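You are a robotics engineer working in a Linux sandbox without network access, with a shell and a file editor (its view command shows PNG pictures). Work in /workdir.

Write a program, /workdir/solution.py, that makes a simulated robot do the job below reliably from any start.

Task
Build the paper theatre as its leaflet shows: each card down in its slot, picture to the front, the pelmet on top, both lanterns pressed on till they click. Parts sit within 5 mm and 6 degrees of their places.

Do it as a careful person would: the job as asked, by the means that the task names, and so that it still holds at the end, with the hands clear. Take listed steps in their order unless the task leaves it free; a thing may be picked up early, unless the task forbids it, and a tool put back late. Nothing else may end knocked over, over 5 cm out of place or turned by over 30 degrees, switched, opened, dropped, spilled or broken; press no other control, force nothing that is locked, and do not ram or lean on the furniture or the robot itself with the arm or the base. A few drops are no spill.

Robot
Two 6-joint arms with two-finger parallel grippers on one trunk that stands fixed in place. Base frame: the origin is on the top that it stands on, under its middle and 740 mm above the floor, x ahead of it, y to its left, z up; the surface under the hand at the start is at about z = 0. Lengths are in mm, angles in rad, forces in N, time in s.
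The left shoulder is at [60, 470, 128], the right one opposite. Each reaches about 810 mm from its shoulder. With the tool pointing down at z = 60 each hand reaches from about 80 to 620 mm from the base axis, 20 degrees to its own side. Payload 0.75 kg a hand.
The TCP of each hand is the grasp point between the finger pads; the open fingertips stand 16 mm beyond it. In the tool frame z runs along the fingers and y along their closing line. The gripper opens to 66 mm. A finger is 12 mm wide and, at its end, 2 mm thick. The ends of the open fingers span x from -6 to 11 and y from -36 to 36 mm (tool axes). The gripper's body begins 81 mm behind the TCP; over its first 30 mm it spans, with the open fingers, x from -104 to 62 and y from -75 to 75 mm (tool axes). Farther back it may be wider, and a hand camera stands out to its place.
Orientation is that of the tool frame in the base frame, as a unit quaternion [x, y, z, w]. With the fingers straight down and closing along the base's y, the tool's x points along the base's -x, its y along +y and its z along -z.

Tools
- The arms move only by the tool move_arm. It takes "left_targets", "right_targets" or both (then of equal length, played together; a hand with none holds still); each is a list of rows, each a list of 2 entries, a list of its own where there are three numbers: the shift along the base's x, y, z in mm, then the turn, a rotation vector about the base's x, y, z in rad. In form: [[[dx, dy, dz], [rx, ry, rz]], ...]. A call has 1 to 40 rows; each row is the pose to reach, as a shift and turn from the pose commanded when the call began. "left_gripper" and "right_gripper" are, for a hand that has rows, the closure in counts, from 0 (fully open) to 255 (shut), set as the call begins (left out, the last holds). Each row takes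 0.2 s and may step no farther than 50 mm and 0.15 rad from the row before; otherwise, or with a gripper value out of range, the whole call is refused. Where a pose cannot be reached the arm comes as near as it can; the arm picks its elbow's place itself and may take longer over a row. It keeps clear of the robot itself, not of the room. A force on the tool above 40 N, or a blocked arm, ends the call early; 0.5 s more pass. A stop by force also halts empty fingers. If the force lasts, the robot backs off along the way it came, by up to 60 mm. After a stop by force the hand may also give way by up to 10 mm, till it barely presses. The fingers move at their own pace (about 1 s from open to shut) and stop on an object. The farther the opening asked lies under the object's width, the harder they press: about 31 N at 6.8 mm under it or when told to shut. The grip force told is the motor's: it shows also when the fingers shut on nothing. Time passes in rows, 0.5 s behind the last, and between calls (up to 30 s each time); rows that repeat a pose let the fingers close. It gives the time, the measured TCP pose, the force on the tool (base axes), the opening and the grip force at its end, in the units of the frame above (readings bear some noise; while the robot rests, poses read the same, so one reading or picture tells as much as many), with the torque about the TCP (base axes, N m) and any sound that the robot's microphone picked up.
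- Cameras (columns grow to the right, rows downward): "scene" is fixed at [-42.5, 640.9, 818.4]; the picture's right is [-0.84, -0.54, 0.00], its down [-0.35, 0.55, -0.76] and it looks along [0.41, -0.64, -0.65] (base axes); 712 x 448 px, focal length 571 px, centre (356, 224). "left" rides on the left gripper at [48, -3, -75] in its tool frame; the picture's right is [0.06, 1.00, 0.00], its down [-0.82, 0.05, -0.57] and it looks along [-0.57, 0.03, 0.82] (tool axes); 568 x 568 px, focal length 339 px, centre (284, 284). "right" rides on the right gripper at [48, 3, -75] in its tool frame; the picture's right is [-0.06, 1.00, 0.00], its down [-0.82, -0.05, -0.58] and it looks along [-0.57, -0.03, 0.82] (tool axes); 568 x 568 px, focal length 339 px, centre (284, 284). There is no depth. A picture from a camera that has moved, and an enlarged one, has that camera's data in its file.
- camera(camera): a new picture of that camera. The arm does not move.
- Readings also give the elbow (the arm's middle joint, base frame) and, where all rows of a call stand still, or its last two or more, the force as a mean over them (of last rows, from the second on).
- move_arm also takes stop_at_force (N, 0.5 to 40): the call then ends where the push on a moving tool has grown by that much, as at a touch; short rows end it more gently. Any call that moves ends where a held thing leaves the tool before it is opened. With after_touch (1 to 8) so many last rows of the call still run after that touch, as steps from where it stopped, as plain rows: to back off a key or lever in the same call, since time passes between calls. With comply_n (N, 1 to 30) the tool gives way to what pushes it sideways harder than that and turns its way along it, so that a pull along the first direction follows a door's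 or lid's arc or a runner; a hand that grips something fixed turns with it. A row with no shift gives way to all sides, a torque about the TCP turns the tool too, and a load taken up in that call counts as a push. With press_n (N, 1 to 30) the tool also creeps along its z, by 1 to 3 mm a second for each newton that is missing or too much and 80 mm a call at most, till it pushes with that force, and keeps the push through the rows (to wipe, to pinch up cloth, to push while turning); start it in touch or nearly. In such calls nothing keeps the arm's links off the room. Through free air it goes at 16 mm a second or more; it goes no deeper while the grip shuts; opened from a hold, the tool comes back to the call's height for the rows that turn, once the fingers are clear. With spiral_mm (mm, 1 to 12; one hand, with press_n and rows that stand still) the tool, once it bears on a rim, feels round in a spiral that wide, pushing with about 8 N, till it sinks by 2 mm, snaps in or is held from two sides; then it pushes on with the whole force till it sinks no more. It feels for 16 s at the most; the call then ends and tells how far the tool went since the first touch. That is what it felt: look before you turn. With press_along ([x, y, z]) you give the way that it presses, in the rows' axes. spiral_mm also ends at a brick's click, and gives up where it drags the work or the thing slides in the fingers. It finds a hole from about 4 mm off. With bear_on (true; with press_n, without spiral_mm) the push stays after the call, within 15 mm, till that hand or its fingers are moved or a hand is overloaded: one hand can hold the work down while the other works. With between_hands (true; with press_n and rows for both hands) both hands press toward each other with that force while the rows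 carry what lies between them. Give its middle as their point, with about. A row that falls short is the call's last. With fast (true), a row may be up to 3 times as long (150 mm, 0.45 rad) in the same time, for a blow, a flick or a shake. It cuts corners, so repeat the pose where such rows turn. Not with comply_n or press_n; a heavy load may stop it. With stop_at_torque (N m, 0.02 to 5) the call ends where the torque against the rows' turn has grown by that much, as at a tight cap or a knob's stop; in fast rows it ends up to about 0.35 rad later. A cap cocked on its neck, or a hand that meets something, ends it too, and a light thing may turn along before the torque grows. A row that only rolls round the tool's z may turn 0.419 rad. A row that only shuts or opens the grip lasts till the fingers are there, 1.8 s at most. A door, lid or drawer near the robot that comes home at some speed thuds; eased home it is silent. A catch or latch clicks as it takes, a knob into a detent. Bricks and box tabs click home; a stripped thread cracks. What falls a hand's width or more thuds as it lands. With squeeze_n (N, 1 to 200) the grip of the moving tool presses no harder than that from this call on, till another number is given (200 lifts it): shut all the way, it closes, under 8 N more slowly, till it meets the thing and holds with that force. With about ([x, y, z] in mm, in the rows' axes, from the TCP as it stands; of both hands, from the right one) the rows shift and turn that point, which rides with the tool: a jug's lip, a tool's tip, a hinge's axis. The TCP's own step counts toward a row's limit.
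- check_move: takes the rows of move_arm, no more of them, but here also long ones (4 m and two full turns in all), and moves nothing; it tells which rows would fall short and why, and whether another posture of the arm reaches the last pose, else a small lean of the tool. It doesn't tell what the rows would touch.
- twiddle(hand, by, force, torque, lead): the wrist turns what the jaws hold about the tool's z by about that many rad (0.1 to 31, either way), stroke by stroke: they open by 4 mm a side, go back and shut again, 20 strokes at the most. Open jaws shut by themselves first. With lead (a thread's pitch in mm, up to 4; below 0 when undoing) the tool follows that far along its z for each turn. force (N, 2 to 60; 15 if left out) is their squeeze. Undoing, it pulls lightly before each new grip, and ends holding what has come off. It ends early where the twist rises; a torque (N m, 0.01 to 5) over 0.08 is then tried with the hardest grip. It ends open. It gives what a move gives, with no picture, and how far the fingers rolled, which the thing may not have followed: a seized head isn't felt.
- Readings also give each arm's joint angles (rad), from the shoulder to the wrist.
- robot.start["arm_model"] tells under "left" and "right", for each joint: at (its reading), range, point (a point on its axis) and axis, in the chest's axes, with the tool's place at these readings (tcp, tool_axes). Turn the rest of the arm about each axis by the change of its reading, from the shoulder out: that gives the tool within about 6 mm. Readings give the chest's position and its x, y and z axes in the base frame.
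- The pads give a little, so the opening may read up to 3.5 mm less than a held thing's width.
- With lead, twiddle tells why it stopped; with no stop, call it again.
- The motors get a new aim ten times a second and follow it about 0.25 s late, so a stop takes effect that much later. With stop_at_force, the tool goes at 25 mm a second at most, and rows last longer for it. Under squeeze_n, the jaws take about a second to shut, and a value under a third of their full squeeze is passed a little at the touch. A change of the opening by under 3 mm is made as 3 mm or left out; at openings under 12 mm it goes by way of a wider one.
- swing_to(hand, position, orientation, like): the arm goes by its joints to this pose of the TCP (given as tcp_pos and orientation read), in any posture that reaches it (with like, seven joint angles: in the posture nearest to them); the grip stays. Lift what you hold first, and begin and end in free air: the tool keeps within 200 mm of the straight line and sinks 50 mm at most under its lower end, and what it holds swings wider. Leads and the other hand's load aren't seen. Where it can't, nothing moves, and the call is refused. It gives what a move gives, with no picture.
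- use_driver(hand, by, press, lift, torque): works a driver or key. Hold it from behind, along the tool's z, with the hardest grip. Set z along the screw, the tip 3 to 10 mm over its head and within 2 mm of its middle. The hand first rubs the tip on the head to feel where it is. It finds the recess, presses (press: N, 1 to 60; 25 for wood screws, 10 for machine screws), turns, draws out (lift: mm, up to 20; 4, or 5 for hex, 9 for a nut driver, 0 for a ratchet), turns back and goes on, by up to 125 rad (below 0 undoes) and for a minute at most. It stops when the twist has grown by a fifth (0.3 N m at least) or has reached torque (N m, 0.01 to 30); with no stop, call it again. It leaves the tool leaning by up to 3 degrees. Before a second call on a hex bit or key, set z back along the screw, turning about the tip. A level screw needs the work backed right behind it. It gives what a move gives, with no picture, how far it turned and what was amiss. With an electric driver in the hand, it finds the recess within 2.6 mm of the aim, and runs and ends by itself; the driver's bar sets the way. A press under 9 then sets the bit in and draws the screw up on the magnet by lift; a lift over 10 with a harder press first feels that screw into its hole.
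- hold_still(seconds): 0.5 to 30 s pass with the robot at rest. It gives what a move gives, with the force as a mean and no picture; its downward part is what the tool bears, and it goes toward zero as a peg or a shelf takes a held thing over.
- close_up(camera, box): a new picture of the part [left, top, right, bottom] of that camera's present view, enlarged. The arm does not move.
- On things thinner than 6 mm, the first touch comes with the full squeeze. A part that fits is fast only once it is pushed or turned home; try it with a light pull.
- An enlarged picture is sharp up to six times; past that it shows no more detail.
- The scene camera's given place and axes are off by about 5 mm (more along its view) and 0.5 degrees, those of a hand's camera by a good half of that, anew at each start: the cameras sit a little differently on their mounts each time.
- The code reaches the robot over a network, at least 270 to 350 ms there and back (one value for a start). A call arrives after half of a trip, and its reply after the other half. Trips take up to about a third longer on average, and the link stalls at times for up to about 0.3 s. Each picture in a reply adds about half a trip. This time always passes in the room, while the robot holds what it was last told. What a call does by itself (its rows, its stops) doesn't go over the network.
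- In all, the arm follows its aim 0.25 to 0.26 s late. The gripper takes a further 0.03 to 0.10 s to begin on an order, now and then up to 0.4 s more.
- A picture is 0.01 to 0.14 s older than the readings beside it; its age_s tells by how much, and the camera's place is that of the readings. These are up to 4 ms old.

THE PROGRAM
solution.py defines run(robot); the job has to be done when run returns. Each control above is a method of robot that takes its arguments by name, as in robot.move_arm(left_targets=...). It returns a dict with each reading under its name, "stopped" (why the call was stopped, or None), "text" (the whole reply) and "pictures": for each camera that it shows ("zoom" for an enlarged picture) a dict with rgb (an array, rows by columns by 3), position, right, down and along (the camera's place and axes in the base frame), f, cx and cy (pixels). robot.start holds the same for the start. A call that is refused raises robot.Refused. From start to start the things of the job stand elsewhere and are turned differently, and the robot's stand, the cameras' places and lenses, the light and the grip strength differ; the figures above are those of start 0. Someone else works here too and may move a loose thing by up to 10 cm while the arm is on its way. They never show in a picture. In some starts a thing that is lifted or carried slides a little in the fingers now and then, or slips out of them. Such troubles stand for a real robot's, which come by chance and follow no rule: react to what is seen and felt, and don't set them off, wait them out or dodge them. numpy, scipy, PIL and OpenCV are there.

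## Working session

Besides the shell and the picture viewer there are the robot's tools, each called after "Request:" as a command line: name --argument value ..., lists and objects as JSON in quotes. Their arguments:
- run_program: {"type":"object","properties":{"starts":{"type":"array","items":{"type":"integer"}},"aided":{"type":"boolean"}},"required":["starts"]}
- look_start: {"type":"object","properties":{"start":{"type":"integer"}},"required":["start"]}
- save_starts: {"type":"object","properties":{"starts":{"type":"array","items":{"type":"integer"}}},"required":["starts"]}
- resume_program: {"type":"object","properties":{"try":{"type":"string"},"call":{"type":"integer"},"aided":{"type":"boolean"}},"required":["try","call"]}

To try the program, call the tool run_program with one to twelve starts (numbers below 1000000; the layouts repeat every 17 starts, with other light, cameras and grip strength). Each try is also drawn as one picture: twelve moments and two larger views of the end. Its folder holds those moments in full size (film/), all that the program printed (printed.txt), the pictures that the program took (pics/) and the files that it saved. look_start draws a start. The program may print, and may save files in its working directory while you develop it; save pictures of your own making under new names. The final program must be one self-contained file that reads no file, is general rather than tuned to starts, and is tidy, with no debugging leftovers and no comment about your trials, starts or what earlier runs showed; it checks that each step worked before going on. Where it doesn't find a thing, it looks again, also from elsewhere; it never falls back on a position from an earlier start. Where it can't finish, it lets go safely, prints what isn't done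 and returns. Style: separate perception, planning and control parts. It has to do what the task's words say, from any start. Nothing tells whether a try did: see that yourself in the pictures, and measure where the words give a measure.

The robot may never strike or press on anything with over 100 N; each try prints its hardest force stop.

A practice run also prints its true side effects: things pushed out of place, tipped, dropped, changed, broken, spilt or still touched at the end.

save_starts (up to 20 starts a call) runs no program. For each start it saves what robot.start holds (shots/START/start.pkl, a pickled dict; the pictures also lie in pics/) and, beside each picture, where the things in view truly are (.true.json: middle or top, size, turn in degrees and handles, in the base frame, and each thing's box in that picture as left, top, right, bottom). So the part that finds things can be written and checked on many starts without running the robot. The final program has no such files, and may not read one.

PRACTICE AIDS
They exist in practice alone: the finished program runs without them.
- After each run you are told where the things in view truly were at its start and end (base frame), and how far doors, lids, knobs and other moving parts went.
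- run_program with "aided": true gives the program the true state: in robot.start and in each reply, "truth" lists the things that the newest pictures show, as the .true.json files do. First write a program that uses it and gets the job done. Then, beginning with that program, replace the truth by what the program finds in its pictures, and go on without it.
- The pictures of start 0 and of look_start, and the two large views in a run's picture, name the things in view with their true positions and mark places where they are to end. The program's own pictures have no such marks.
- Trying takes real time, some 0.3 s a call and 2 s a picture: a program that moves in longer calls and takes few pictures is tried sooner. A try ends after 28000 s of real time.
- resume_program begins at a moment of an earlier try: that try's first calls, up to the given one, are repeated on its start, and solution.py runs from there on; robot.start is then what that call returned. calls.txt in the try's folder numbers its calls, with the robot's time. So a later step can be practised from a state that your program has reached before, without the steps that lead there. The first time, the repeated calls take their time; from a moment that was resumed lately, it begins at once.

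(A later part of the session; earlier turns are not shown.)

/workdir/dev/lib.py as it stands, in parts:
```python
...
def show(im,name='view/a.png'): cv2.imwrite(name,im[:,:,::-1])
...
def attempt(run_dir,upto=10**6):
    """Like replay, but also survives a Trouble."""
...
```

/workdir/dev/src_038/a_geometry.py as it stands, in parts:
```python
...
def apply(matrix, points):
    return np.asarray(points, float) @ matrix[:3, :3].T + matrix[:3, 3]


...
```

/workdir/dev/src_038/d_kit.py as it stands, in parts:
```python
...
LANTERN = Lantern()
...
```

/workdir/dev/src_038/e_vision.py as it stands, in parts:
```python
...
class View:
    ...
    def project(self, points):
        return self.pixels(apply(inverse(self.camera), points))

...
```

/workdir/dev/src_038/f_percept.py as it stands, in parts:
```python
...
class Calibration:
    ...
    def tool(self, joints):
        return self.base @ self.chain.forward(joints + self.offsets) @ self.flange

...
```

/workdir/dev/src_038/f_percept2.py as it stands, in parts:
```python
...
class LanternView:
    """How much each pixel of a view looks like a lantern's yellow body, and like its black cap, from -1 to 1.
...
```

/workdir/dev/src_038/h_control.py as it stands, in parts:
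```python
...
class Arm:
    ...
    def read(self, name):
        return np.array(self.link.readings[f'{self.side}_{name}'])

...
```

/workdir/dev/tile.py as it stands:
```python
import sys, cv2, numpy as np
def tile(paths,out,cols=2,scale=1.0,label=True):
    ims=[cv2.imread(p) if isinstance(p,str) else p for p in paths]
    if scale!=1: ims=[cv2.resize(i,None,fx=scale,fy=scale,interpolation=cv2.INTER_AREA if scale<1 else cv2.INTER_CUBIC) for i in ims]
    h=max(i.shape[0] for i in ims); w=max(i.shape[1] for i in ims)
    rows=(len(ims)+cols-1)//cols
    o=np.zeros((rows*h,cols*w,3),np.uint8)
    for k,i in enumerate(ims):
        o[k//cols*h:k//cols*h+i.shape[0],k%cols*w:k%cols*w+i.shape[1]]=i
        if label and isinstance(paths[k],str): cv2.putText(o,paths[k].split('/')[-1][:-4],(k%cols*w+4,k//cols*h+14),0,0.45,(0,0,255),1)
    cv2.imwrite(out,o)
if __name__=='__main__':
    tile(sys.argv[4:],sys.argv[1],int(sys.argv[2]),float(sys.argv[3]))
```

```bash
cd /workdir && grep -E "held|FAULT|gripped" runs/039_start98/notes.txt; grep -n "" runs/039_start98/calls.txt | sed -n 68,80p; cat dev/lib.py; cat dev/pv.py
```

```text
[46] FAULT a lantern is not where it was 
[68] gripped 14.70 [ 0.38  0.38  1.87  0.   -0.28 -0.23]
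[75]   held [ 0.08  0.43 -0.56  2.24  0.    0.  ] 0.30
[75] FAULT the lantern is not seen in the hand 
[109] gripped 14.80 [-0.13  0.86  1.08 -0.01 -0.02  0.29]
[116]   held [-0.09  0.56 -0.48  2.18  0.    0.  ] 0.24
[116] FAULT the lantern is not seen in the hand 
[149] gripped 14.80 [ 0.96 -0.17  0.76  0.01 -0.54  0.03]
[156]   held [ 0.15  0.04 -0.66  1.43  0.    0.  ] 0.19
[156] FAULT the lantern is not seen in the hand 
[190] gripped 14.80 [-0.26  0.46  0.67  0.05 -0.13 -0.12]
[197]   held [ 0.11  0.26 -0.7   2.24  0.    0.  ] 0.27
[197] FAULT the lantern is not seen in the hand 
[230] gripped 14.70 [ 0.51  0.51  2.25  0.2  -0.18 -0.38]
[237]   held [-0.02  0.53 -0.89  1.81  0.    0.  ] 0.20
[237] FAULT the lantern is not seen in the hand 
[271] gripped 14.80 [ 0.63 -0.1   0.65  0.2  -0.17  0.03]
[278]   held [ 0.09  0.56 -0.82  1.71  0.    0.  ] 0.22
[278] FAULT the lantern is not seen in the hand 
[312] gripped 14.80 [ 0.92  0.13  0.96  0.06 -0.39  0.03]
[319]   held [ 0.03  0.76 -1.06  1.67  0.    0.  ] 0.18
[319] FAULT the lantern is not seen in the hand 
[354] gripped 14.70 [-0.08 -0.22  1.25  0.16 -0.33  0.19]
[361]   held [0.19 0.13 0.03 2.37 0.   0.  ] 0.23
[361] FAULT the lantern is not seen in the hand 
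[394] gripped 14.80 [ 0.02  0.15 -0.31 -0.21 -0.16 -0.12]
[401]   held [ 0.22  0.28 -0.91  2.16  0.    0.  ] 0.27
[401] FAULT the lantern is not seen in the hand 
[434] gripped 14.70 [ 0.2   0.41  1.54  0.21 -0.44  0.19]
[441]   held [ 0.05  0.5  -0.99  2.02  0.    0.  ] 0.26
[441] FAULT the lantern is not seen in the hand 
[475] gripped 14.80 [-0.22 -0.05 -0.04  0.1  -0.25 -0.12]
[482]   held [ 0.14  0.57 -0.75  1.45  0.    0.  ] 0.26
[482] FAULT the lantern is not seen in the hand 
    self.adopt(*find_held_lantern([self.own_view, view], self.arm.tool, self.transfer.hold))
68:68 191.4 s move_arm
69:69 193.0 s move_arm
70:70 196.7 s move_arm
71:71 199.2 s move_arm
72:72 199.5 s close_up
73:73 201.7 s move_arm
74:74 202.0 s camera
75:75 202.7 s close_up
76:76 204.8 s move_arm
77:77 207.9 s move_arm
78:78 210.6 s move_arm
79:79 212.0 s move_arm
80:80 213.5 s move_arm
import glob, pickle, sys, json, os
sys.path.insert(0,'/workdir/dev')
for _f in sorted(glob.glob(os.environ.get('SRC','/workdir/src')+'/*.py')): exec(compile(open(_f).read(),_f,'exec'))
from tile import tile
np.set_printoptions(precision=2,suppress=True,linewidth=170)
def told(p): return pose(p['position'],Rotation.from_matrix(np.c_[p['right'],p['down'],p['along']]).as_matrix())
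def reading(last,h): return pose(last[h+'_tcp_pos'],Rotation.from_quat(last[h+'_orientation']).as_matrix())
def draw(view,px,k=1,col=(0,255,0),im=None,gain=1.3):
    if im is None: im=cv2.resize(np.clip(view.rgb*gain,0,255).astype(np.uint8)[:,:,::-1],None,fx=k,fy=k,interpolation=cv2.INTER_CUBIC).copy()
    for u,v in px:
        if abs(u)<5000 and abs(v)<5000: cv2.circle(im,(int((u*k-.5)*16),int((v*k-.5)*16)),14,col,-1,cv2.LINE_AA,4)
    return im
def show(im,name='view/a.png'): cv2.imwrite(name,im[:,:,::-1])
_note=note
exec(open('/workdir/dev/devtail.py').read())
def replay(run_dir,upto=10**6):
    """Runs the current sources against a log, as far as it goes. Gives the Builder."""
    _LOG.clear(); _NOTES.clear()
    b=Builder(_Recorder(None,(run_dir,upto)))
    try: b.build()
    except _EndOfLog: pass
    return b
def logged(run_dir):
    st,L=pickle.load(open(run_dir+'/log.pkl','rb')); return st,L
def picture(L,i): return list(_dress(L[i-1][2])['pictures'].values())[0]
def attempt(run_dir,upto=10**6):
    """Like replay, but also survives a Trouble."""
    _LOG.clear(); _NOTES.clear()
    b=Builder(_Recorder(None,(run_dir,upto)))
    try: b.build()
    except _EndOfLog: pass
    except Exception:
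        import traceback; print(traceback.format_exc()[-500:]); b.tb=sys.exc_info()[2]
    return b
def frame_of(b,name):
    tb=b.tb
    while tb:
        if tb.tb_frame.f_code.co_name==name: return tb.tb_frame.f_locals
        tb=tb.tb_next
"""python3 dev/pv.py run cols scale call...: tiles logged pictures (turned upright) into view/a.png"""
import sys,pickle,cv2,numpy as np
st,L=pickle.load(open(sys.argv[1]+'/log.pkl','rb')); cols=int(sys.argv[2]); k=float(sys.argv[3]); ims=[]
for i in map(int,sys.argv[4:]):
    p=list(L[i-1][2]['pictures'].values())[0]; im=cv2.imdecode(p['rgb'],1)[:,:,::-1]
    if p['down'][2]>0: im=im[::-1,::-1]
    im=cv2.resize(np.clip(im*1.25,0,255).astype(np.uint8),(int(568*k),)*2,interpolation=cv2.INTER_AREA); cv2.putText(im,str(i),(4,16),0,.55,(0,255,0),1); ims.append(im)
ims+=[ims[0]*0]*(-len(ims)%cols)
cv2.imwrite('view/a.png',np.vstack([np.hstack(ims[i:i+cols]) for i in range(0,len(ims),cols)]))
```

```bash
cd /workdir && cat src/j_job.py
```

```text
# ======================================================================================================
# The job: taking each part to its place
# ======================================================================================================


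class Handling:
    """One arm takes a part up, carries it and sets it down."""

    def __init__(self, crew, part, transfer):
        self.crew, self.world, self.part, self.kind, self.transfer = crew, crew.world, part, part.kind, transfer
        self.arm = crew.arms[transfer.side]
        note('plan', self.kind.name, self.arm.side, 'tilt', np.degrees(np.arccos(-self.transfer.tool(transfer.start)[2, 2])), transfer.height)

    @property
    def held(self):
        return self.arm.tool @ self.transfer.hold

    def holds(self):
        return -2.2 < self.arm.opening - self.kind.thickness < 2.5

    def over_part(self, where, gap_over):
        """The tool's pose straight above its grip on the part at this pose, with the fingertips this far over it."""
        taking = self.transfer.tool(where)
        top = self.kind.solid.moved(where).corners[:, 2].max()
        return shifted(taking, Z * (top - apply(taking, FINGERTIP)[2] + gap_over))

    def approach(self, where, opening):
        tool = raised(self.over_part(where, 0), self.world.ceiling())
        goal = posture(self.world, self.arm.calibration, tool)
        self.crew.travel(self.arm, goal, opening, make_way=opening is not None, rest=1)

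    def sight_lantern(self):
        """Makes sure from close by that the lantern is still there, and learns its place better."""
        self.arm.follow([self.over_part(self.transfer.start, 30)], rest=2)
        supposed = self.part.pose
        found, share = find_lantern_again(self.arm.look(), self.world.floors_at, supposed)
        note('  sighted', apply(found, Z * 7) - apply(supposed, Z * 7), share)
        if share < 0.4:
            raise Trouble('a lantern is not where it was')
        self.part.local = found
        if not rest_alike(found, supposed):
            raise Misjudged('a lantern does not lie as it seemed to')
        self.transfer.start = found @ inverse(supposed) @ self.transfer.start

    def grasp(self, where):
        arm, transfer = self.arm, self.transfer
        arm.follow([self.over_part(where, 14)])
        if arm.lower(FINGERTIP, apply(transfer.tool(where), FINGERTIP), slack=1.3) > 5:
            raise Trouble(f'something is in the way of taking the {self.kind.name}')
        if arm.bears(4):
            arm.nudge(FINGERTIP, Z * 4)
        arm.grip(0, 3)
        note('gripped', arm.opening, arm.miss(transfer.tool(where), FINGERTIP) * [1, 1, 1, 57, 57, 57])
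        if not self.holds():
            raise Trouble(f'the {self.kind.name} is not where it was')
        slide = gap(np.eye(4), inverse(self.held) @ where)
        transfer.hold = transfer.hold @ twist(slide * [0, 1, 1, 1, 0, 0])

    def take(self):
        self.approach(self.transfer.start, self.kind.span)
        if self.kind is LANTERN:
            self.sight_lantern()
        self.grasp(self.transfer.start)
        self.world.things.remove(self.part)
        self.withdraw()

    def withdraw(self):
        self.arm.follow([shifted(self.arm.tool, Z * 18)], step=6, free=False, rest=0)

    def carry(self, where):
        self.approach(where, None)

    def let_go(self):
        self.arm.grip(self.kind.opening, 3)
        if self.part not in self.world.things:
            self.world.things.append(self.part)
        self.crew.rise(self.arm)

    def set_down(self, where):
        tool = self.transfer.tool(where)
        self.carry(where)
        self.arm.follow([shifted(tool, Z * (self.kind.depth + 12))], step=20)
        self.arm.lower(FINGERTIP, apply(tool, FINGERTIP) - Z, slack=0.8, steer=0.4)
        self.let_go()

    def abandon(self):
        """Puts the part back if it is still being carried, or else down where it is, and takes the hand away."""
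        if self.part not in self.world.things and self.holds():
            try:
                self.withdraw()
                return self.set_down(self.transfer.start)
            except FAULTS:
                self.arm.lower(FINGERTIP, apply(self.arm.tool, FINGERTIP) * [1, 1, 0])
        self.let_go()


class Righting(Handling):
    """Sets a lying lantern on its base, or lays it where that can be done."""

    def __init__(self, crew, part):
        transfer, self.goal = plan_righting(crew.world, crew.calibrations(), crew.permits, part)
        super().__init__(crew, part, transfer)
        note('righting', self.goal[:3, 3], self.goal[:3, 2])

    def carry_out(self):
        self.take()
        self.part.local = self.goal
        self.set_down(self.goal)


class Errand(Handling):
    """One arm takes a part to its place on the stage, while the other arm's camera watches."""
    attempts = 10

    def __init__(self, crew, part, place):
        self.place = place
        self.stage = crew.world.stage.pose    # as the carrying arm has it
        self.tie = np.eye(4)                  # from the watching arm's world to the carrying arm's
        super().__init__(crew, part, plan_transfer(crew.world, crew.calibrations(), crew.permits, part, self.goal))
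        self.viewer = crew.other(self.arm)
        self.post = self.vantage()

    @property
    def goal(self):
        return self.stage @ self.place

    @property
    def mouth(self):
        """The frame in which the part's foot is at the origin just as it begins to go in."""
        return self.goal @ pose(self.kind.foot + Z * self.kind.depth)

    @property
    def foot(self):
        return apply(self.transfer.hold, self.kind.foot)

    def progress(self):
        return apply(inverse(self.mouth) @ self.arm.tool, self.foot)

    def tool_over_goal(self, gap_under, aside=0.0):
        """The tool's pose with the part this far short of entering."""
        return self.transfer.tool(self.goal @ pose([aside, 0, self.kind.depth + gap_under]))

    def vantage(self, edges=None, **demands):
        """A posture in which the other arm sees the stage and these edges, or else the part over its place."""
        hover = self.tool_over_goal(HOVER)
        hiders = self.world.solids(self.part, self.world.stage) + hand_solids(hover, self.kind.thickness)
        edges = edges or self.kind.edges.moved(hover @ self.transfer.hold)
        avoid = np.r_[self.transfer.placing, apply(hover @ self.transfer.hold, self.kind.solid.corners)]
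        stage = apply(self.stage, STAGE.rim.points)
        for joints in self.crew.vantages(self.viewer, edges, hiders, avoid, stage, **demands):
            return joints
        raise Trouble(f'the place of the {self.kind.name} cannot be watched')

    def watch(self, where):
        """The other camera's view, enlarged round the part at this pose."""
        view = self.viewer.look(apply(where, self.kind.solid.corners))
        view.camera = self.tie @ view.camera
        return view

    def hiders(self, viewer, *without):
        return self.crew.hiders(viewer, *without) + [self.kind.solid.moved(self.held)] * self.holds()

    def see_stage(self):
        """Finds the stage with the watching arm's camera."""
        if np.abs(self.viewer.joints - self.post).max() > 0.1:
            self.crew.travel(self.viewer, self.post, make_way=False)
        found, before = self.crew.stage_seen(self.viewer, self.hiders(self.viewer)), self.world.stage.pose
        if found is None:
            raise Trouble('the stage is not seen')
        self.watched, self.world.stage.local = found, level(found)
        if np.linalg.norm(gap(before, found)[:2]) > 20:
            raise Trouble('the stage has been moved')
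        self.adopt_stage(level(found))

    def confirm_stage(self):
        """Finds the stage with the carrying arm's own camera, if that sees enough of it."""
        self.own_view = self.arm.look()
        found = find_stage(self.own_view, self.stage, self.hiders(self.arm), 4)
        if found is not None and abs(gap(self.stage, found)[5]) < 0.012:
            self.adopt_stage(found)

    def adopt_stage(self, stage):
        self.stage, self.tie = stage, stage @ inverse(self.watched)

    def adopt(self, hold, share):
        note('  held', gap(np.eye(4), inverse(self.transfer.hold) @ hold) * [1, 1, 1, 57, 57, 57], share)
        if share < 0.4:
            raise Trouble(f'the {self.kind.name} is not seen in the hand')
        self.transfer.hold = hold

    def fetch(self):
        crew, viewer, transfer = self.crew, self.viewer, self.transfer
        if apart(arm_points(viewer.calibration, self.post), transfer.taking):
            crew.travel(viewer, self.post, rest=0)
        elif not apart(arm_points(viewer.calibration, viewer.joints), np.r_[transfer.taking, transfer.placing]):
            crew.park(viewer)
        self.take()

    def carry_out(self):
        self.fetch()
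        for attempt in range(self.attempts):
            self.carry(self.goal)
            if not self.holds():
                raise Trouble(f'the {self.kind.name} has slipped from the fingers')
            self.measure()
            if self.enter(attempt):
                self.part.board, self.part.local = self.world.stage, self.place
                self.world.things.append(self.part)
                return self.finish()
            self.withdraw()
        raise Trouble(f'the {self.kind.name} does not go in')


class CardErrand(Errand):
    def carry(self, where):
        """Takes the card over everything to just before a place, where its edge shows against the board."""
        way = [self.transfer.aloft(self.held), self.transfer.aloft(where @ pose(-X * 12))]
        self.arm.follow(way, step=30, rest=2)

    def see_hold(self):
        view = self.watch(self.held)
        self.adopt(*find_held(view, self.kind, self.arm.tool, self.transfer.hold, self.crew.hiders(self.viewer)))

    def measure(self):
        """Finds the stage with both cameras, and the card in the hand."""
        arm, transfer = self.arm, self.transfer
        fingers = finger_solids(arm.tool, arm.opening)
        transfer.hold = find_plane(arm.look(), self.kind, arm.tool, transfer.hold, fingers)
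        self.see_stage()
        aside = -10 * (self.kind is SKY)    # the sky would hide its slot, the last that shows well from behind
        way = [transfer.aloft(self.goal @ pose(X * aside)), self.tool_over_goal(HOVER + 16, aside)]
        arm.follow(way, step=15, rest=3)
        self.confirm_stage()
        self.see_hold()

    def proud(self, where):
        """How far the higher end of the card's tab is from home."""
        off = gap(self.goal, where)
        note('  home', off * [1, 1, 1, 57, 57, 57])
        return off[2] + np.linalg.norm(off[3:5]) * self.kind.tab / 2

    def work_in(self, attempt):
        """Lowers the card to its slot and, where it sticks, strokes it along the slot. Tells whether it went down.
        A sinking hand drifts away from its shoulder, so it aims a little short."""
        arm, mouth, foot, sign = self.arm, self.mouth, self.foot, ARM_SIGN[self.arm.side]
        aim = np.array([(0, 0, -1, 1, 0, -2, 2, 0, -1, 1)[attempt] - 0.3, 0.7 * sign, 0])
        arm.trim(shifted(self.tool_over_goal(3), mouth[:3, :3] @ aim), foot, mouth[:3, 0])
        arm.lower(foot, apply(mouth, aim - Z * 5), slack=0.7, steer=0.9, leeway=1.0)
        for stroke in sign * np.array([3, 3, -4, -4, 4, 4]):
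            if self.progress()[2] > -3.5:
                arm.nudge(foot, mouth[:3, :3] @ ((aim - self.progress()) * [1.5, 0.4, 0] + [0, stroke, -0.7]))
                note('    stroke', self.progress())
        if self.progress()[2] > -3.5:
            return False
        self.push_home()
        return True

    def enter(self, attempt):
        """Tells whether the card was got into its slot."""
        if not self.work_in(attempt):
            return False
        self.see_hold()
        return gap(self.goal, self.held)[2] < TAB_DEPTH / 2 and self.proud(self.held) < TAB_DEPTH - 2

    def set_down(self, where):
        """Puts the card into this other slot."""
        self.place = inverse(self.stage) @ where
        self.carry(where)
        self.arm.follow([self.transfer.aloft(where), self.tool_over_goal(HOVER + 16)], step=15)
        for attempt in range(self.attempts):
            if self.work_in(attempt):
                break
            self.withdraw()
        self.let_go()

    def push_home(self):
        self.arm.lower(self.foot, apply(self.mouth, -Z * (TAB_DEPTH - 0.5)), slack=0.8)

    def seen_standing(self):
        """The pose that the card is seen at, and whether it is home there."""
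        self.see_stage()
        hiders = self.crew.hiders(self.viewer, self.part)
        found, share = find_standing(self.watch(self.goal), self.kind, self.goal, hiders)
        note('placed', self.kind.name, gap(self.goal, found) * [1, 1, 1, 57, 57, 57], share)
        return found, share is None or (share > 0.4 and self.proud(found) < 4.5)

    def settle(self):
        self.push_home()

    def finish(self):
        """Lets go, and settles the card again if it is not seen to be home."""
        for tries_left in (3, 2, 1, 0):
            self.let_go()
            found, home = self.seen_standing()
            if home:
                return
            if tries_left:
                self.approach(found, self.kind.opening)
                self.grasp(found)
                self.settle()
        raise Trouble(f'the {self.kind.name} does not stay in its place')


class PelmetErrand(CardErrand):
    """A curtain stands upright or leans as far as its slot lets it, so the pelmet is brought to where their tops are.
    On upright curtains it is top-heavy: it is left with a slight twist, which takes up the play in their slots."""
    TWIST = 0.05

    def __init__(self, crew, part, place):
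        self.curtains = crew.world.cards[-2:]
        self.sideways = 0.0    # what the ends that did not go on tell about where the pelmet should be
        super().__init__(crew, part, place)

    def vantage(self):
        left, right = (curtain.kind.edges.moved(curtain.pose) for curtain in self.curtains)
        azimuths = ARM_SIGN[self.viewer.side] * np.array([70, 76])
        edges = left + right + self.kind.rim.moved(self.goal @ pose(Z * 18))
        return super().vantage(edges, azimuths=azimuths, elevations=(25, 33, 42), clear=0.97)

    def curtain_tops(self):
        """Looks along the curtains. Gives how far the top of each stands behind its slot."""
        self.see_stage()
        corners = np.vstack([curtain.solid.corners for curtain in self.curtains])
        view, tops = self.viewer.look(corners, 15), []
        for curtain in self.curtains:
            near, top = self.watched @ curtain.local, curtain.kind.grips[0] + Z * 20
            found, share = find_standing(view, curtain.kind, near, self.hiders(self.viewer, curtain), reach=2)
            note('  curtain', gap(near, found) * [1, 1, 1, 57, 57, 57], share)
            if not share or share < 0.5:
                raise Trouble('a curtain is not seen in its slot')
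            tops.append(apply(inverse(near) @ found, top)[0])
        note('  tops', np.array(tops))
        return np.array(tops)

    @staticmethod
    def across_tops(left, right):
        """How the pelmet is shifted and turned on curtains whose tops stand this far behind their slots."""
        return pose(X * (left + right) / 2, turn(Z * (right - left) / CURTAIN_SPAN))

    def sweep(self, reach):
        """Tips the curtains back with the pelmet's rear face, till their tops have come this far."""
        arm, foot = self.arm, self.foot
        before = self.tool_over_goal(8, -20)
        arm.follow([before], step=10)
        arm.lower(foot, apply(self.mouth, [-19, 0, -7]), steer=0.6)
        for _ in range(12):
            behind, aside, above = self.progress()
            left = reach - (self.kind.thickness + LEFT_CURTAIN.thickness) / 2 - behind
            if left < 0.4:
                break
            shift = [min(0.8 * left + 0.3, 6), -0.5 * aside, 0] if above < -3 else [0, 0, -3]
            arm.nudge(foot, self.mouth[:3, :3] @ shift)
        note('  swept', self.progress())
        arm.follow([shifted(arm.tool, -8 * self.mouth[:3, 0]), before], step=6, free=False)

    def measure(self):
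        """Finds the pelmet in the hand and the curtains' tops, and brings those into line."""
        self.place = pose(PELMET_PLACE)
        self.see_stage()
        self.arm.follow([self.tool_over_goal(HOVER + 12, -12)], step=15, rest=3)
        self.see_hold()
        left, right = self.curtain_tops()
        for reach in (3.8, 4.6, 5.4):
            if abs(left - right) > 1.2:
                self.sweep(reach)
                left, right = self.curtain_tops()
        self.place = pose(PELMET_PLACE + Y * self.sideways) @ self.across_tops(left, right)
        self.arm.follow([self.tool_over_goal(HOVER + 8)], step=15, rest=3)
        self.see_hold()

    def ends(self):
        """How far above the curtains' tops the pelmet's underside is, at the left and at the right."""
        self.see_hold()
        heights = apply(inverse(self.mouth) @ self.held, self.kind.foot + box([0], [94, -94], [0]))[:, 2]
        note('  ends', heights, self.progress())
        return heights

    def enter(self, attempt):
        """Lowers the pelmet a little over both curtains, and if both ends go on, the rest of the way."""
        arm, foot, mouth = self.arm, self.foot, self.mouth
        aside = (0, 0, 0, -0.6, 0.6)[attempt % 5]
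        arm.trim(self.tool_over_goal(3, aside), foot, mouth[:3, 0], leeway=(0.012, 0.02, 0.007))
        note('AT', self.progress(), arm.miss(self.tool_over_goal(3), foot)[3:] * 57)
        arm.lower(foot, apply(mouth, [aside, 0, -4.5]), slack=0.5, steer=0.3)
        left, right = self.ends()
        if max(left, right) > -2:
            if min(left, right) < -3:
                self.sideways = np.clip(self.sideways + np.sign(left - right), -2, 2)
            return False
        self.settle()
        return max(self.ends()) < 4 - TAB_DEPTH

    def settle(self):
        """Pushes the pelmet home, sets the curtains upright with it and twists it."""
        arm = self.arm
        self.push_home()
        self.place = pose(PELMET_PLACE)
        for _ in range(4):
            lean = self.progress()[0]
            if abs(lean) > 0.8:
                arm.sidle(-lean, self.mouth[:3, 0])
        for _ in range(3):
            arm.nudge(self.foot, self.mouth[:3, :3] @ (self.progress() * [-0.7, 0, 0]), Z * self.TWIST / 3)
            note('  twist', self.progress(), gap(self.goal, self.held)[3:] * 57, arm.read('contact_force'))

    def seen_standing(self):
        self.crew.link.call('hold_still', seconds=5)
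        left, right = self.curtain_tops()
        near = self.goal @ self.across_tops(left, right)
        found, share = find_standing(self.watch(near), self.kind, near, self.crew.hiders(self.viewer, self.part))
        note('placed', self.kind.name, gap(self.goal, found) * [1, 1, 1, 57, 57, 57], share)
        return found, bool(share) and share > 0.5 and self.proud(found) < 4.5 and abs(left + right) / 2 < 3.5


class LanternErrand(Errand):
    attempts = 14

    def __init__(self, crew, part, place):
        super().__init__(crew, part, place)
        self.clicks = crew.link.clicks

    def clicked(self):
        return self.crew.link.clicks > self.clicks

    def carry(self, where):
        if np.linalg.norm(gap(self.held, where)[:2]) > 15:
            super().carry(where)
        self.arm.follow([shifted(self.transfer.tool(where), Z * 53)], step=20, rest=2)

    def see_hold(self, view):
        self.adopt(*find_held_lantern([self.own_view, view], self.arm.tool, self.transfer.hold))

    def measure(self):
        """Finds the stage with both cameras, the peg, and the lantern in the hand."""
        self.see_stage()
        self.arm.follow([self.tool_over_goal(18)], step=15, rest=3)
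        self.confirm_stage()
        view = self.watch(self.goal @ pose(Z * 14))
        correction = pose(-find_peg(view, self.goal))
        self.tie, view.camera = correction @ self.tie, correction @ view.camera
        self.see_hold(view)

    def on_peg(self):
        self.own_view = self.arm.look()
        self.see_hold(self.watch(self.held))
        note('  home', self.progress())
        return np.hypot(*self.progress()[:2]) < PEG_RADIUS and self.progress()[2] < -3 and upright(self.held)

    def enter(self, attempt):
        """Lowers the lantern to its peg, bearing on it so lightly that it does not turn in the fingers."""
        arm, foot = self.arm, self.foot
        aside = np.r_[np.zeros((3, 3)), ring(0.8, 0)[::8]][attempt % 7]
        aim = apply(self.mouth, aside + 0.3 * ARM_SIGN[arm.side] * Y)
        arm.lower(foot, aim + Z * 2.5)
        for _ in range(3):
            miss = aim - apply(arm.tool, foot)
            if np.hypot(*miss[:2]) > 0.6 and miss[2] < -0.7:
                arm.nudge(foot, miss * [0.7, 0.7, 0.15])
        arm.nudge(foot, (aim - apply(arm.tool, foot)) * [0.4, 0.4, 1] - Z * 2.5)
        note('PECK', self.progress(), arm.read('contact_force'))
        for _ in range(2):
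            if self.progress()[2] > -1.5 and arm.bears():
                arm.nudge(foot, (aim - apply(arm.tool, foot)) * [1.5, 1.5, 0] + ARM_SIGN[arm.side] * Y)
                note('  SLIDE', self.progress(), arm.read('contact_force'))
        if self.progress()[2] > -1.5 and arm.bears():
            return False
        arm.lower(foot, aim - Z * 6, slack=0.5, steer=0.0)
        return self.progress()[2] < -3 and self.on_peg()

    def press_home(self):
        """Presses on the shoulders of the lantern's cap till it clicks."""
        arm = self.arm
        straddling = self.goal @ pinching(Z * 19, ARM_SIGN[arm.side], 0)
        arm.follow([shifted(straddling, Z * 32)], step=12, free=False)
        arm.follow([shifted(straddling, Z * 18)], step=12)
        arm.grip(7.5)
        arm.lower(FINGERTIP, apply(straddling, FINGERTIP), slack=0.5)
        if not self.clicked():
            arm.press(FINGERTIP, apply(self.goal, Z * 13), 27)

    def finish(self):
        for _ in range(4):
            self.arm.grip(LANTERN.opening, 3)
            if self.clicked():
                return self.let_go()
            self.press_home()
        raise Trouble('a lantern does not click')
```

```bash
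cd /workdir && python3 dev/pv.py runs/039_start98 2 1 56 74 75 72
```

```text
(no output)
```

View /workdir/view/a.png

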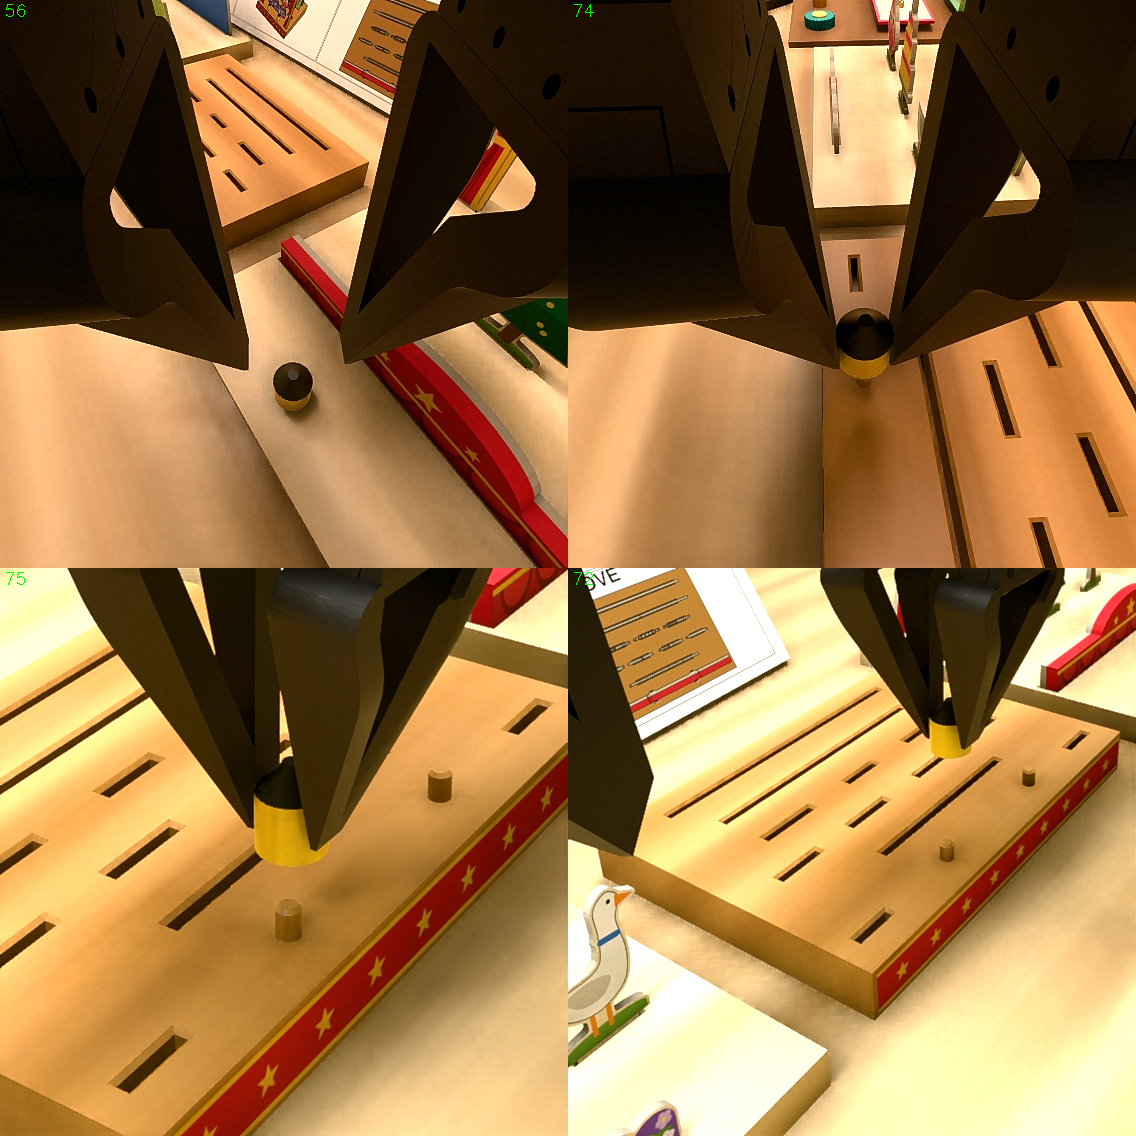

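```bash
cd /workdir && cat > dev/h98.py <<'EOF'
exec(open('/workdir/dev/lib.py').read())
_orig=find_held_lantern
CASES=[]
def find_held_lantern(views,tool,hold):
    out=_orig(views,tool,hold); CASES.append((views,tool,hold,out)); return out
b=attempt('runs/039_start98',76)
views,tool,hold,(h2,share)=CASES[0]
print(share)
ims=[]
for view in views:
    L=LanternView(view,tool@hold)
    enlarged = cv2.resize(cv2.GaussianBlur(view.rgb, (0, 0), 0.5), None, fx=L.scale, fy=L.scale)
    p90=float(np.percentile(view.rgb[..., 0], 90))
    red, green, blue = (enlarged.transpose(2, 0, 1) + 3) / p90
    outline = cv2.convexHull((L.scale * view.project(apply(tool@h2, LANTERN.body))).astype(np.int32))
    body = cv2.fillConvexPoly(np.zeros(red.shape, np.uint8), outline, 1) > 0
    m=body&(red>0.35)
    for n,v in (('pale',blue/green),('g/r',green/red),('viv',green-blue),('red',red)):
        print(n,np.percentile(v[m],[5,25,50,75,95]))
    print('p90',p90,'mean',view.rgb.mean((0,1)))
    x,y,w,h=cv2.boundingRect(outline); s=np.s_[y-h:y+2*h,x-w:x+2*w]
    a=np.clip(enlarged[s],0,255).astype(np.uint8); k=((L.looks[0][s]+1)*127).astype(np.uint8)
    a=a.copy(); cv2.polylines(a,[outline-[x-w,y-h]],True,(0,255,0),1)
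    ims.append(np.hstack([cv2.resize(a,(450,450)),cv2.resize(np.dstack([k]*3),(450,450))]))
show(np.vstack(ims))
EOF
python3 dev/h98.py 2>&1 | tail -20
```

```text
0.2994415451141463
pale [0.04 0.05 0.08 0.2  0.4 ]
g/r [0.62 0.63 0.63 0.65 0.68]
viv [0.16 0.27 0.36 0.38 0.41]
red [0.37 0.5  0.61 0.66 0.68]
p90 198.0 mean [94.03 63.15 33.8 ]
pale [0.05 0.06 0.07 0.09 0.24]
g/r [0.72 0.73 0.74 0.75 0.75]
viv [0.32 0.48 0.51 0.53 0.54]
red [0.51 0.72 0.75 0.76 0.79]
p90 231.0 mean [140.89 100.33  50.7 ]
```

View /workdir/view/a.png

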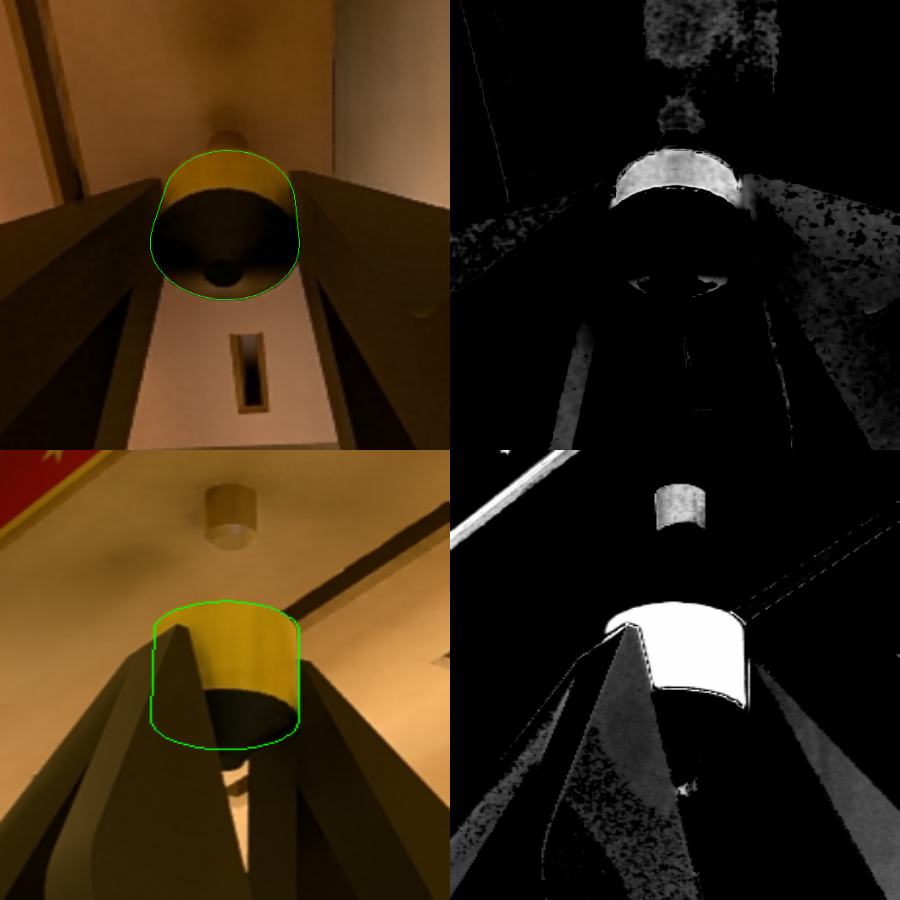

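```bash
cd /workdir && ls dev dev/*.pkl 2>/dev/null | tr '\n' ' '; echo; ls runs | cut -d_ -f1 | uniq -c | tail -12; du -sh runs; cat dev/devtail.py; cat src/e_vision.py
```

```text
dev/c1.pkl dev/cal.pkl dev/cap_0.pkl dev/cap_3.pkl dev/cap_4.pkl dev/cap_5.pkl dev/cap_6.pkl dev/fing.pkl dev/fing2.pkl  dev: an2.py an3.py an4.py att.py build.py c1.pkl c1.py c2.py c3.py cal.pkl cal12.py cap.py cap_0.pkl cap_3.pkl cap_4.pkl cap_5.pkl cap_6.pkl caplib.py devtail.py e1.py e2.py e3.py e4.py ed.py f1.py f2.py fake.py fake2.py fake3.py fake4.py fing.pkl fing2.pkl fit0.py g1.py g2.py g3.py g4.py g5.py h98.py k1.py lg.py lib.py m1.py m2.py m3.py m4.py m5.py moves.py p1.py p2.py p3.py p4.py pv.py q1.py q2.py q3.py q4.py q5.py q6.py q7.py r1.py r2.py sheet.py slides.py sm.py src_024 src_027 src_029 src_030 src_033 src_034 src_035 src_036 src_037 src_038 src_v1 t1.py t2.py t3.py t4.py t5.py t6.py tab.py tile.py undefined.py util.py x1.py x2.py x3.py x4.py x5.py x6.py xarm.py xbase.py xdrop.py xhead.py xx.py 
      6 028
      8 029
     10 030
      1 031
      1 032
     12 033
     12 034
     12 035
     10 036
     12 037
     12 038
     12 039
15G	runs


# ---------------------------------------------------------------- development wrapper
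import pickle as _pickle, traceback as _traceback
np.set_printoptions(precision=2, suppress=True, linewidth=200)
_LOG, _NOTES = [], []
_RESUME = globals().get('_RESUME')
_HOOK = '_after' in globals()


def note(*words):
    _NOTES.append(f'[{len(_LOG)}] ' + ' '.join(f'{w:.2f}' if isinstance(w, (float, np.floating)) else str(w) for w in words))


def _strip(reply):
    reply = dict(reply)
    if reply.get('pictures'):
        reply['pictures'] = {k: {**p, 'rgb': cv2.imencode('.png', p['rgb'])[1]} for k, p in reply['pictures'].items()}
    return reply


def _dress(reply):
    reply = dict(reply)
    if reply.get('pictures'):
        reply['pictures'] = {k: {**p, 'rgb': cv2.imdecode(p['rgb'], 1)} for k, p in reply['pictures'].items()}
    return reply


class _EndOfLog(BaseException):
    pass


class _Recorder:
    def __init__(self, robot, resume=None):
        self._robot, self._old = robot, []
        self.Refused = robot.Refused if robot else ZeroDivisionError
        if resume:
            start, log = _pickle.load(open(resume[0] + '/log.pkl', 'rb'))
            self.start, self._old = _dress(start), log[:resume[1]]
        else:
            self.start = robot.start

    def __getattr__(self, name):
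        def call(**arguments):
            if len(_LOG) < len(self._old):
                entry = self._old[len(_LOG)]
                assert entry[0] == name, (len(_LOG), entry[0], name)
                for key in ('left_targets', 'right_targets'):
                    assert (key in arguments) == (key in entry[1]), (len(_LOG), key)
                    if key in arguments and np.abs(np.array(arguments[key][-1]) - entry[1][key][-1]).max() > 0.3:
                        note('REPLAY DIFFERS', np.ravel(np.array(arguments[key][-1]) - entry[1][key][-1]))
                _LOG.append(entry)
                return _dress(entry[2])
            if self._robot is None or globals().pop('_HOOK', None):
                raise _EndOfLog()
            reply = getattr(self._robot, name)(**arguments)
            _LOG.append((name, arguments, _strip(reply)))
            return reply
        return call


_run = run


def run(robot):
    recorder = _Recorder(robot, _RESUME)
    try:
        try:
            _run(recorder)
        except _EndOfLog as end:
            frames = {frame.f_code.co_name: frame.f_locals for frame, _ in _traceback.walk_tb(end.__traceback__)}
            _after((frames.get('build') or frames['_build'])['self'], frames)
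    except BaseException:
        print(_traceback.format_exc()[-700:])
    finally:
        _pickle.dump((_strip(recorder.start), _LOG), open('log.pkl', 'wb'))
        open('notes.txt', 'w').write('\n'.join(_NOTES) + '\n')
# ======================================================================================================
# Perception: fitting known outlines to pictures
# ======================================================================================================

BARE_CARD = np.array([1.0, 0.83, 0.6], np.float32)   # the colour of unpainted card; any paint is darker in a channel
DIRECTIONS = 16


def sample(image, pixels):
    return cv2.remap(image, pixels.astype(np.float32), None, cv2.INTER_CUBIC, borderMode=cv2.BORDER_REPLICATE)


class View:
    """A picture and the pose of the camera that took it."""

    def __init__(self, picture, camera):
        self.picture, self.rgb = picture, picture['rgb'].astype(np.float32)
        smooth = cv2.GaussianBlur(self.rgb, (0, 0), 0.7)
        hue = np.clip((smooth[..., 1] + 3) / (smooth[..., 0] + 3), 0.5, 1) ** 3
        light = (self.rgb[..., 1] / 150) ** 2.2    # in linear light, blur shifts no edge
        green = cv2.GaussianBlur(light, (0, 0), 0.7)
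        self.tones = np.dstack([(smooth / BARE_CARD).min(2), 250 * green, 250 * hue])
        self.focal, self.centre = picture['f'], np.array([picture['cx'], picture['cy']])
        self.size = np.array(self.rgb.shape[1::-1])
        self.camera = camera
        self.maps = {}

    def pixels(self, local):
        """Where points of the camera's frame appear."""
        return self.centre + self.focal * local[..., :2] / np.maximum(local[..., 2:], 1.0)

    def project(self, points):
        return self.pixels(apply(inverse(self.camera), points))

    def point_at(self, pixel, height):
        """The point at this height that a pixel shows."""
        ray = self.camera[:3, :3] @ np.r_[(pixel - self.centre) / self.focal, 1]
        return self.camera[:3, 3] + ray * (height - self.camera[2, 3]) / ray[2]

    def holds(self, pixels, border=4):
        return ((pixels > border) & (pixels < self.size - border)).all(-1)

    def trace(self, edges, relative):
        """The pixels of edges that have this pose in the camera's frame, and the normals toward their bright side."""
        pixels = self.pixels(apply(relative, edges.points))
        along = unit(self.pixels(apply(relative, edges.points + 0.1 * edges.along)) - pixels)
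        return pixels, along[:, ::-1] * [-1, 1]

    def edge_maps(self, tone, shrink):
        """For each direction, how much the shrunk picture brightens that way, smeared a little."""
        if (tone, shrink) not in self.maps:
            small = cv2.resize(self.tones[..., tone], None, fx=1 / shrink, fy=1 / shrink, interpolation=cv2.INTER_AREA)
            down, right = np.gradient(small) / (cv2.dilate(small, np.ones((5, 5))) + 25)
            maps = self.maps[tone, shrink] = []
            for angle in np.arange(DIRECTIONS) * 2 * np.pi / DIRECTIONS:
                cos, sin = np.cos(angle), np.sin(angle)
                rise = (right * cos + down * sin - 0.7 * np.abs(down * cos - right * sin) - 0.01) / 0.06
                maps.append(cv2.GaussianBlur(np.clip(rise, 0, 1).astype(np.float32), (0, 0), 1.0))
        return self.maps[tone, shrink]

    def search(self, outlines, tones, reach, shrink=1):
        """Slides each traced outline over the picture. Gives for each its best score and shift."""
        reach = int(np.ceil(reach / shrink))
        side = 2 * reach + 1
        maps = {tone: [np.pad(edge_map, side) for edge_map in self.edge_maps(tone, shrink)] for tone in set(tones)}
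        found = []
        for pixels, normals in outlines:
            inside = self.holds(pixels, (1 - reach) * shrink)
            corners = np.floor(pixels[inside] / shrink).astype(int) + side - reach
            turns = np.round(np.arctan2(*normals[inside].T[::-1]) * DIRECTIONS / (2 * np.pi)).astype(int)
            scores = np.zeros((side, side), np.float32)
            for (column, row), tone, direction in zip(corners, tones[inside], turns % DIRECTIONS):
                scores += maps[tone][direction][row:row + side, column:column + side]
            row, column = np.unravel_index(scores.argmax(), scores.shape)
            found.append((scores[row, column] / max(len(pixels), 1), (np.array([column, row]) - reach) * shrink))
        return found

    def contrast(self, pixels, normal, offsets):
        """How sharply the colour changes, in whatever way, at these offsets along a normal from each pixel."""
        colour = np.log(cv2.GaussianBlur(self.rgb, (0, 0), 0.6) + 12)
        sideways = normal[::-1] * [1, -1]
        probes = pixels[:, None] + offsets[:, None] * normal - 0.5
        change = sum(sign * sample(colour, probes + 0.7 * sign * normal + k * sideways)
                     for k in (-1.5, 0, 1.5) for sign in (1, -1)) / 3
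        strength = np.linalg.norm(change, axis=2) + 2 * change.std(axis=2)
        return strength / (strength.max(1, keepdims=True) + 0.1)

    def snap(self, edges, pixels, normals, radius):
        """How far along each normal the picture's own edge lies, and whether there is one."""
        offsets = np.arange(-2 * radius - 2, 2 * radius + 2.01, 0.25)
        probes = pixels[:, None] + offsets[:, None] * normals[:, None] - 0.5
        sideways = (normals[:, ::-1] * [1, -1])[:, None]
        profiles = sum(sample(self.tones, probes + k * sideways) for k in (-1, 0, 1)) / 3
        profile = profiles[np.arange(len(edges)), :, edges.tone]
        bright = profile.max(1, keepdims=True)
        raw, profile = profile / (bright + 15), np.maximum(profile, edges.floor[:, None] * bright) / (bright + 15)
        rise, offsets = np.maximum(profile[:, 8:] - profile[:, :-8], 0), offsets[4:-4]
        peak = np.arange(len(edges)), (rise * np.exp(-0.5 * (offsets / radius) ** 2)).argmax(1)
        weight = rise ** 2 * (np.abs(offsets - offsets[peak[1]][:, None]) <= 1.6) + 1e-12
        cut_off = (profile - raw)[peak] / ((profile - raw + 0.01)[peak] + rise[peak])    # shifts a blurred edge
        return (weight * offsets).sum(1) / weight.sum(1) - 1.2 * cut_off, rise[peak] > 0.07


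@dataclass
class Sight:
    """Edges in a view. `place` maps the unknowns to the edges' pose in the camera's frame."""
    view: View
    edges: Edges
    place: object

    def trace(self, unknowns):
        return self.view.trace(self.edges, self.place(unknowns))

    def pixels(self, unknowns):
        return self.view.pixels(apply(self.place(unknowns), self.edges.points))


@dataclass
class Fit:
    unknowns: np.ndarray
    doubt: np.ndarray    # the covariance of the unknowns
    shares: list         # for each sight, the share of its points that lie on an edge of the picture


def descend(misses, unknowns, spreads, noise):
    """A few robust Gauss-Newton steps, with a prior about zero."""
    for _ in range(4):
        miss = misses(unknowns)
        slopes = np.array([misses(unknowns + step) - miss for step in np.diag(spreads * 1e-3)]).T * 1e3
        weight = 1 / (noise ** 2 + miss ** 2)
        doubt = np.linalg.inv(slopes.T @ (weight[:, None] * slopes) + np.eye(len(spreads)))
        unknowns = unknowns - spreads * (doubt @ (slopes.T @ (weight * miss) + unknowns / spreads))
    return unknowns, doubt * np.outer(spreads, spreads)


def refine(sights, spreads, unknowns=None, radius=4.0):
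    """Draws the edges onto those of the pictures, from about this many pixels away."""
    spreads = np.asarray(spreads, float)
    unknowns = np.zeros(len(spreads)) if unknowns is None else unknowns
    for radius in np.r_[np.geomspace(radius, 1.5, 5), 1.5]:
        targets = []
        for sight in sights:
            pixels, normals = sight.trace(unknowns)
            offsets, strong = sight.view.snap(sight.edges, pixels, normals, radius)
            targets.append((pixels + offsets[:, None] * normals, normals, strong & sight.view.holds(pixels)))

        def misses(values):
            return [((sight.pixels(values) - pixels) * normals).sum(1)[used]
                    for sight, (pixels, normals, used) in zip(sights, targets)]

        unknowns, doubt = descend(lambda values: np.concatenate(misses(values)), unknowns, spreads, radius / 2.5)
    shares = [(np.abs(miss) < 1.5).sum() / max(sight.view.holds(sight.pixels(unknowns)).sum(), 1)
              for sight, miss in zip(sights, misses(unknowns))]
    return Fit(unknowns, doubt, shares)


def locate(sight, spreads, guesses, reach, shrink=1, tries=1):
    """Searches round each guess of the unknowns, within this many pixels, and refines the most promising."""
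    spreads, fits = np.asarray(spreads, float), []
    found = sight.view.search([sight.trace(guess) for guess in guesses], sight.edges.tone, reach, shrink)
    for index in np.argsort([-score for score, _ in found])[:tries]:
        guess = np.asarray(guesses[index], float)
        targets = sight.pixels(guess) + found[index][1]
        step, _ = descend(lambda values: (sight.pixels(guess + values) - targets).ravel(),
                          np.zeros(len(spreads)), spreads, 2.0 * reach)
        fits.append(refine([sight], spreads, guess + step, 2.5 * shrink + 1.5))
    return max(fits, key=lambda fit: fit.shares[0] * sight.view.holds(sight.pixels(fit.unknowns)).sum())
```

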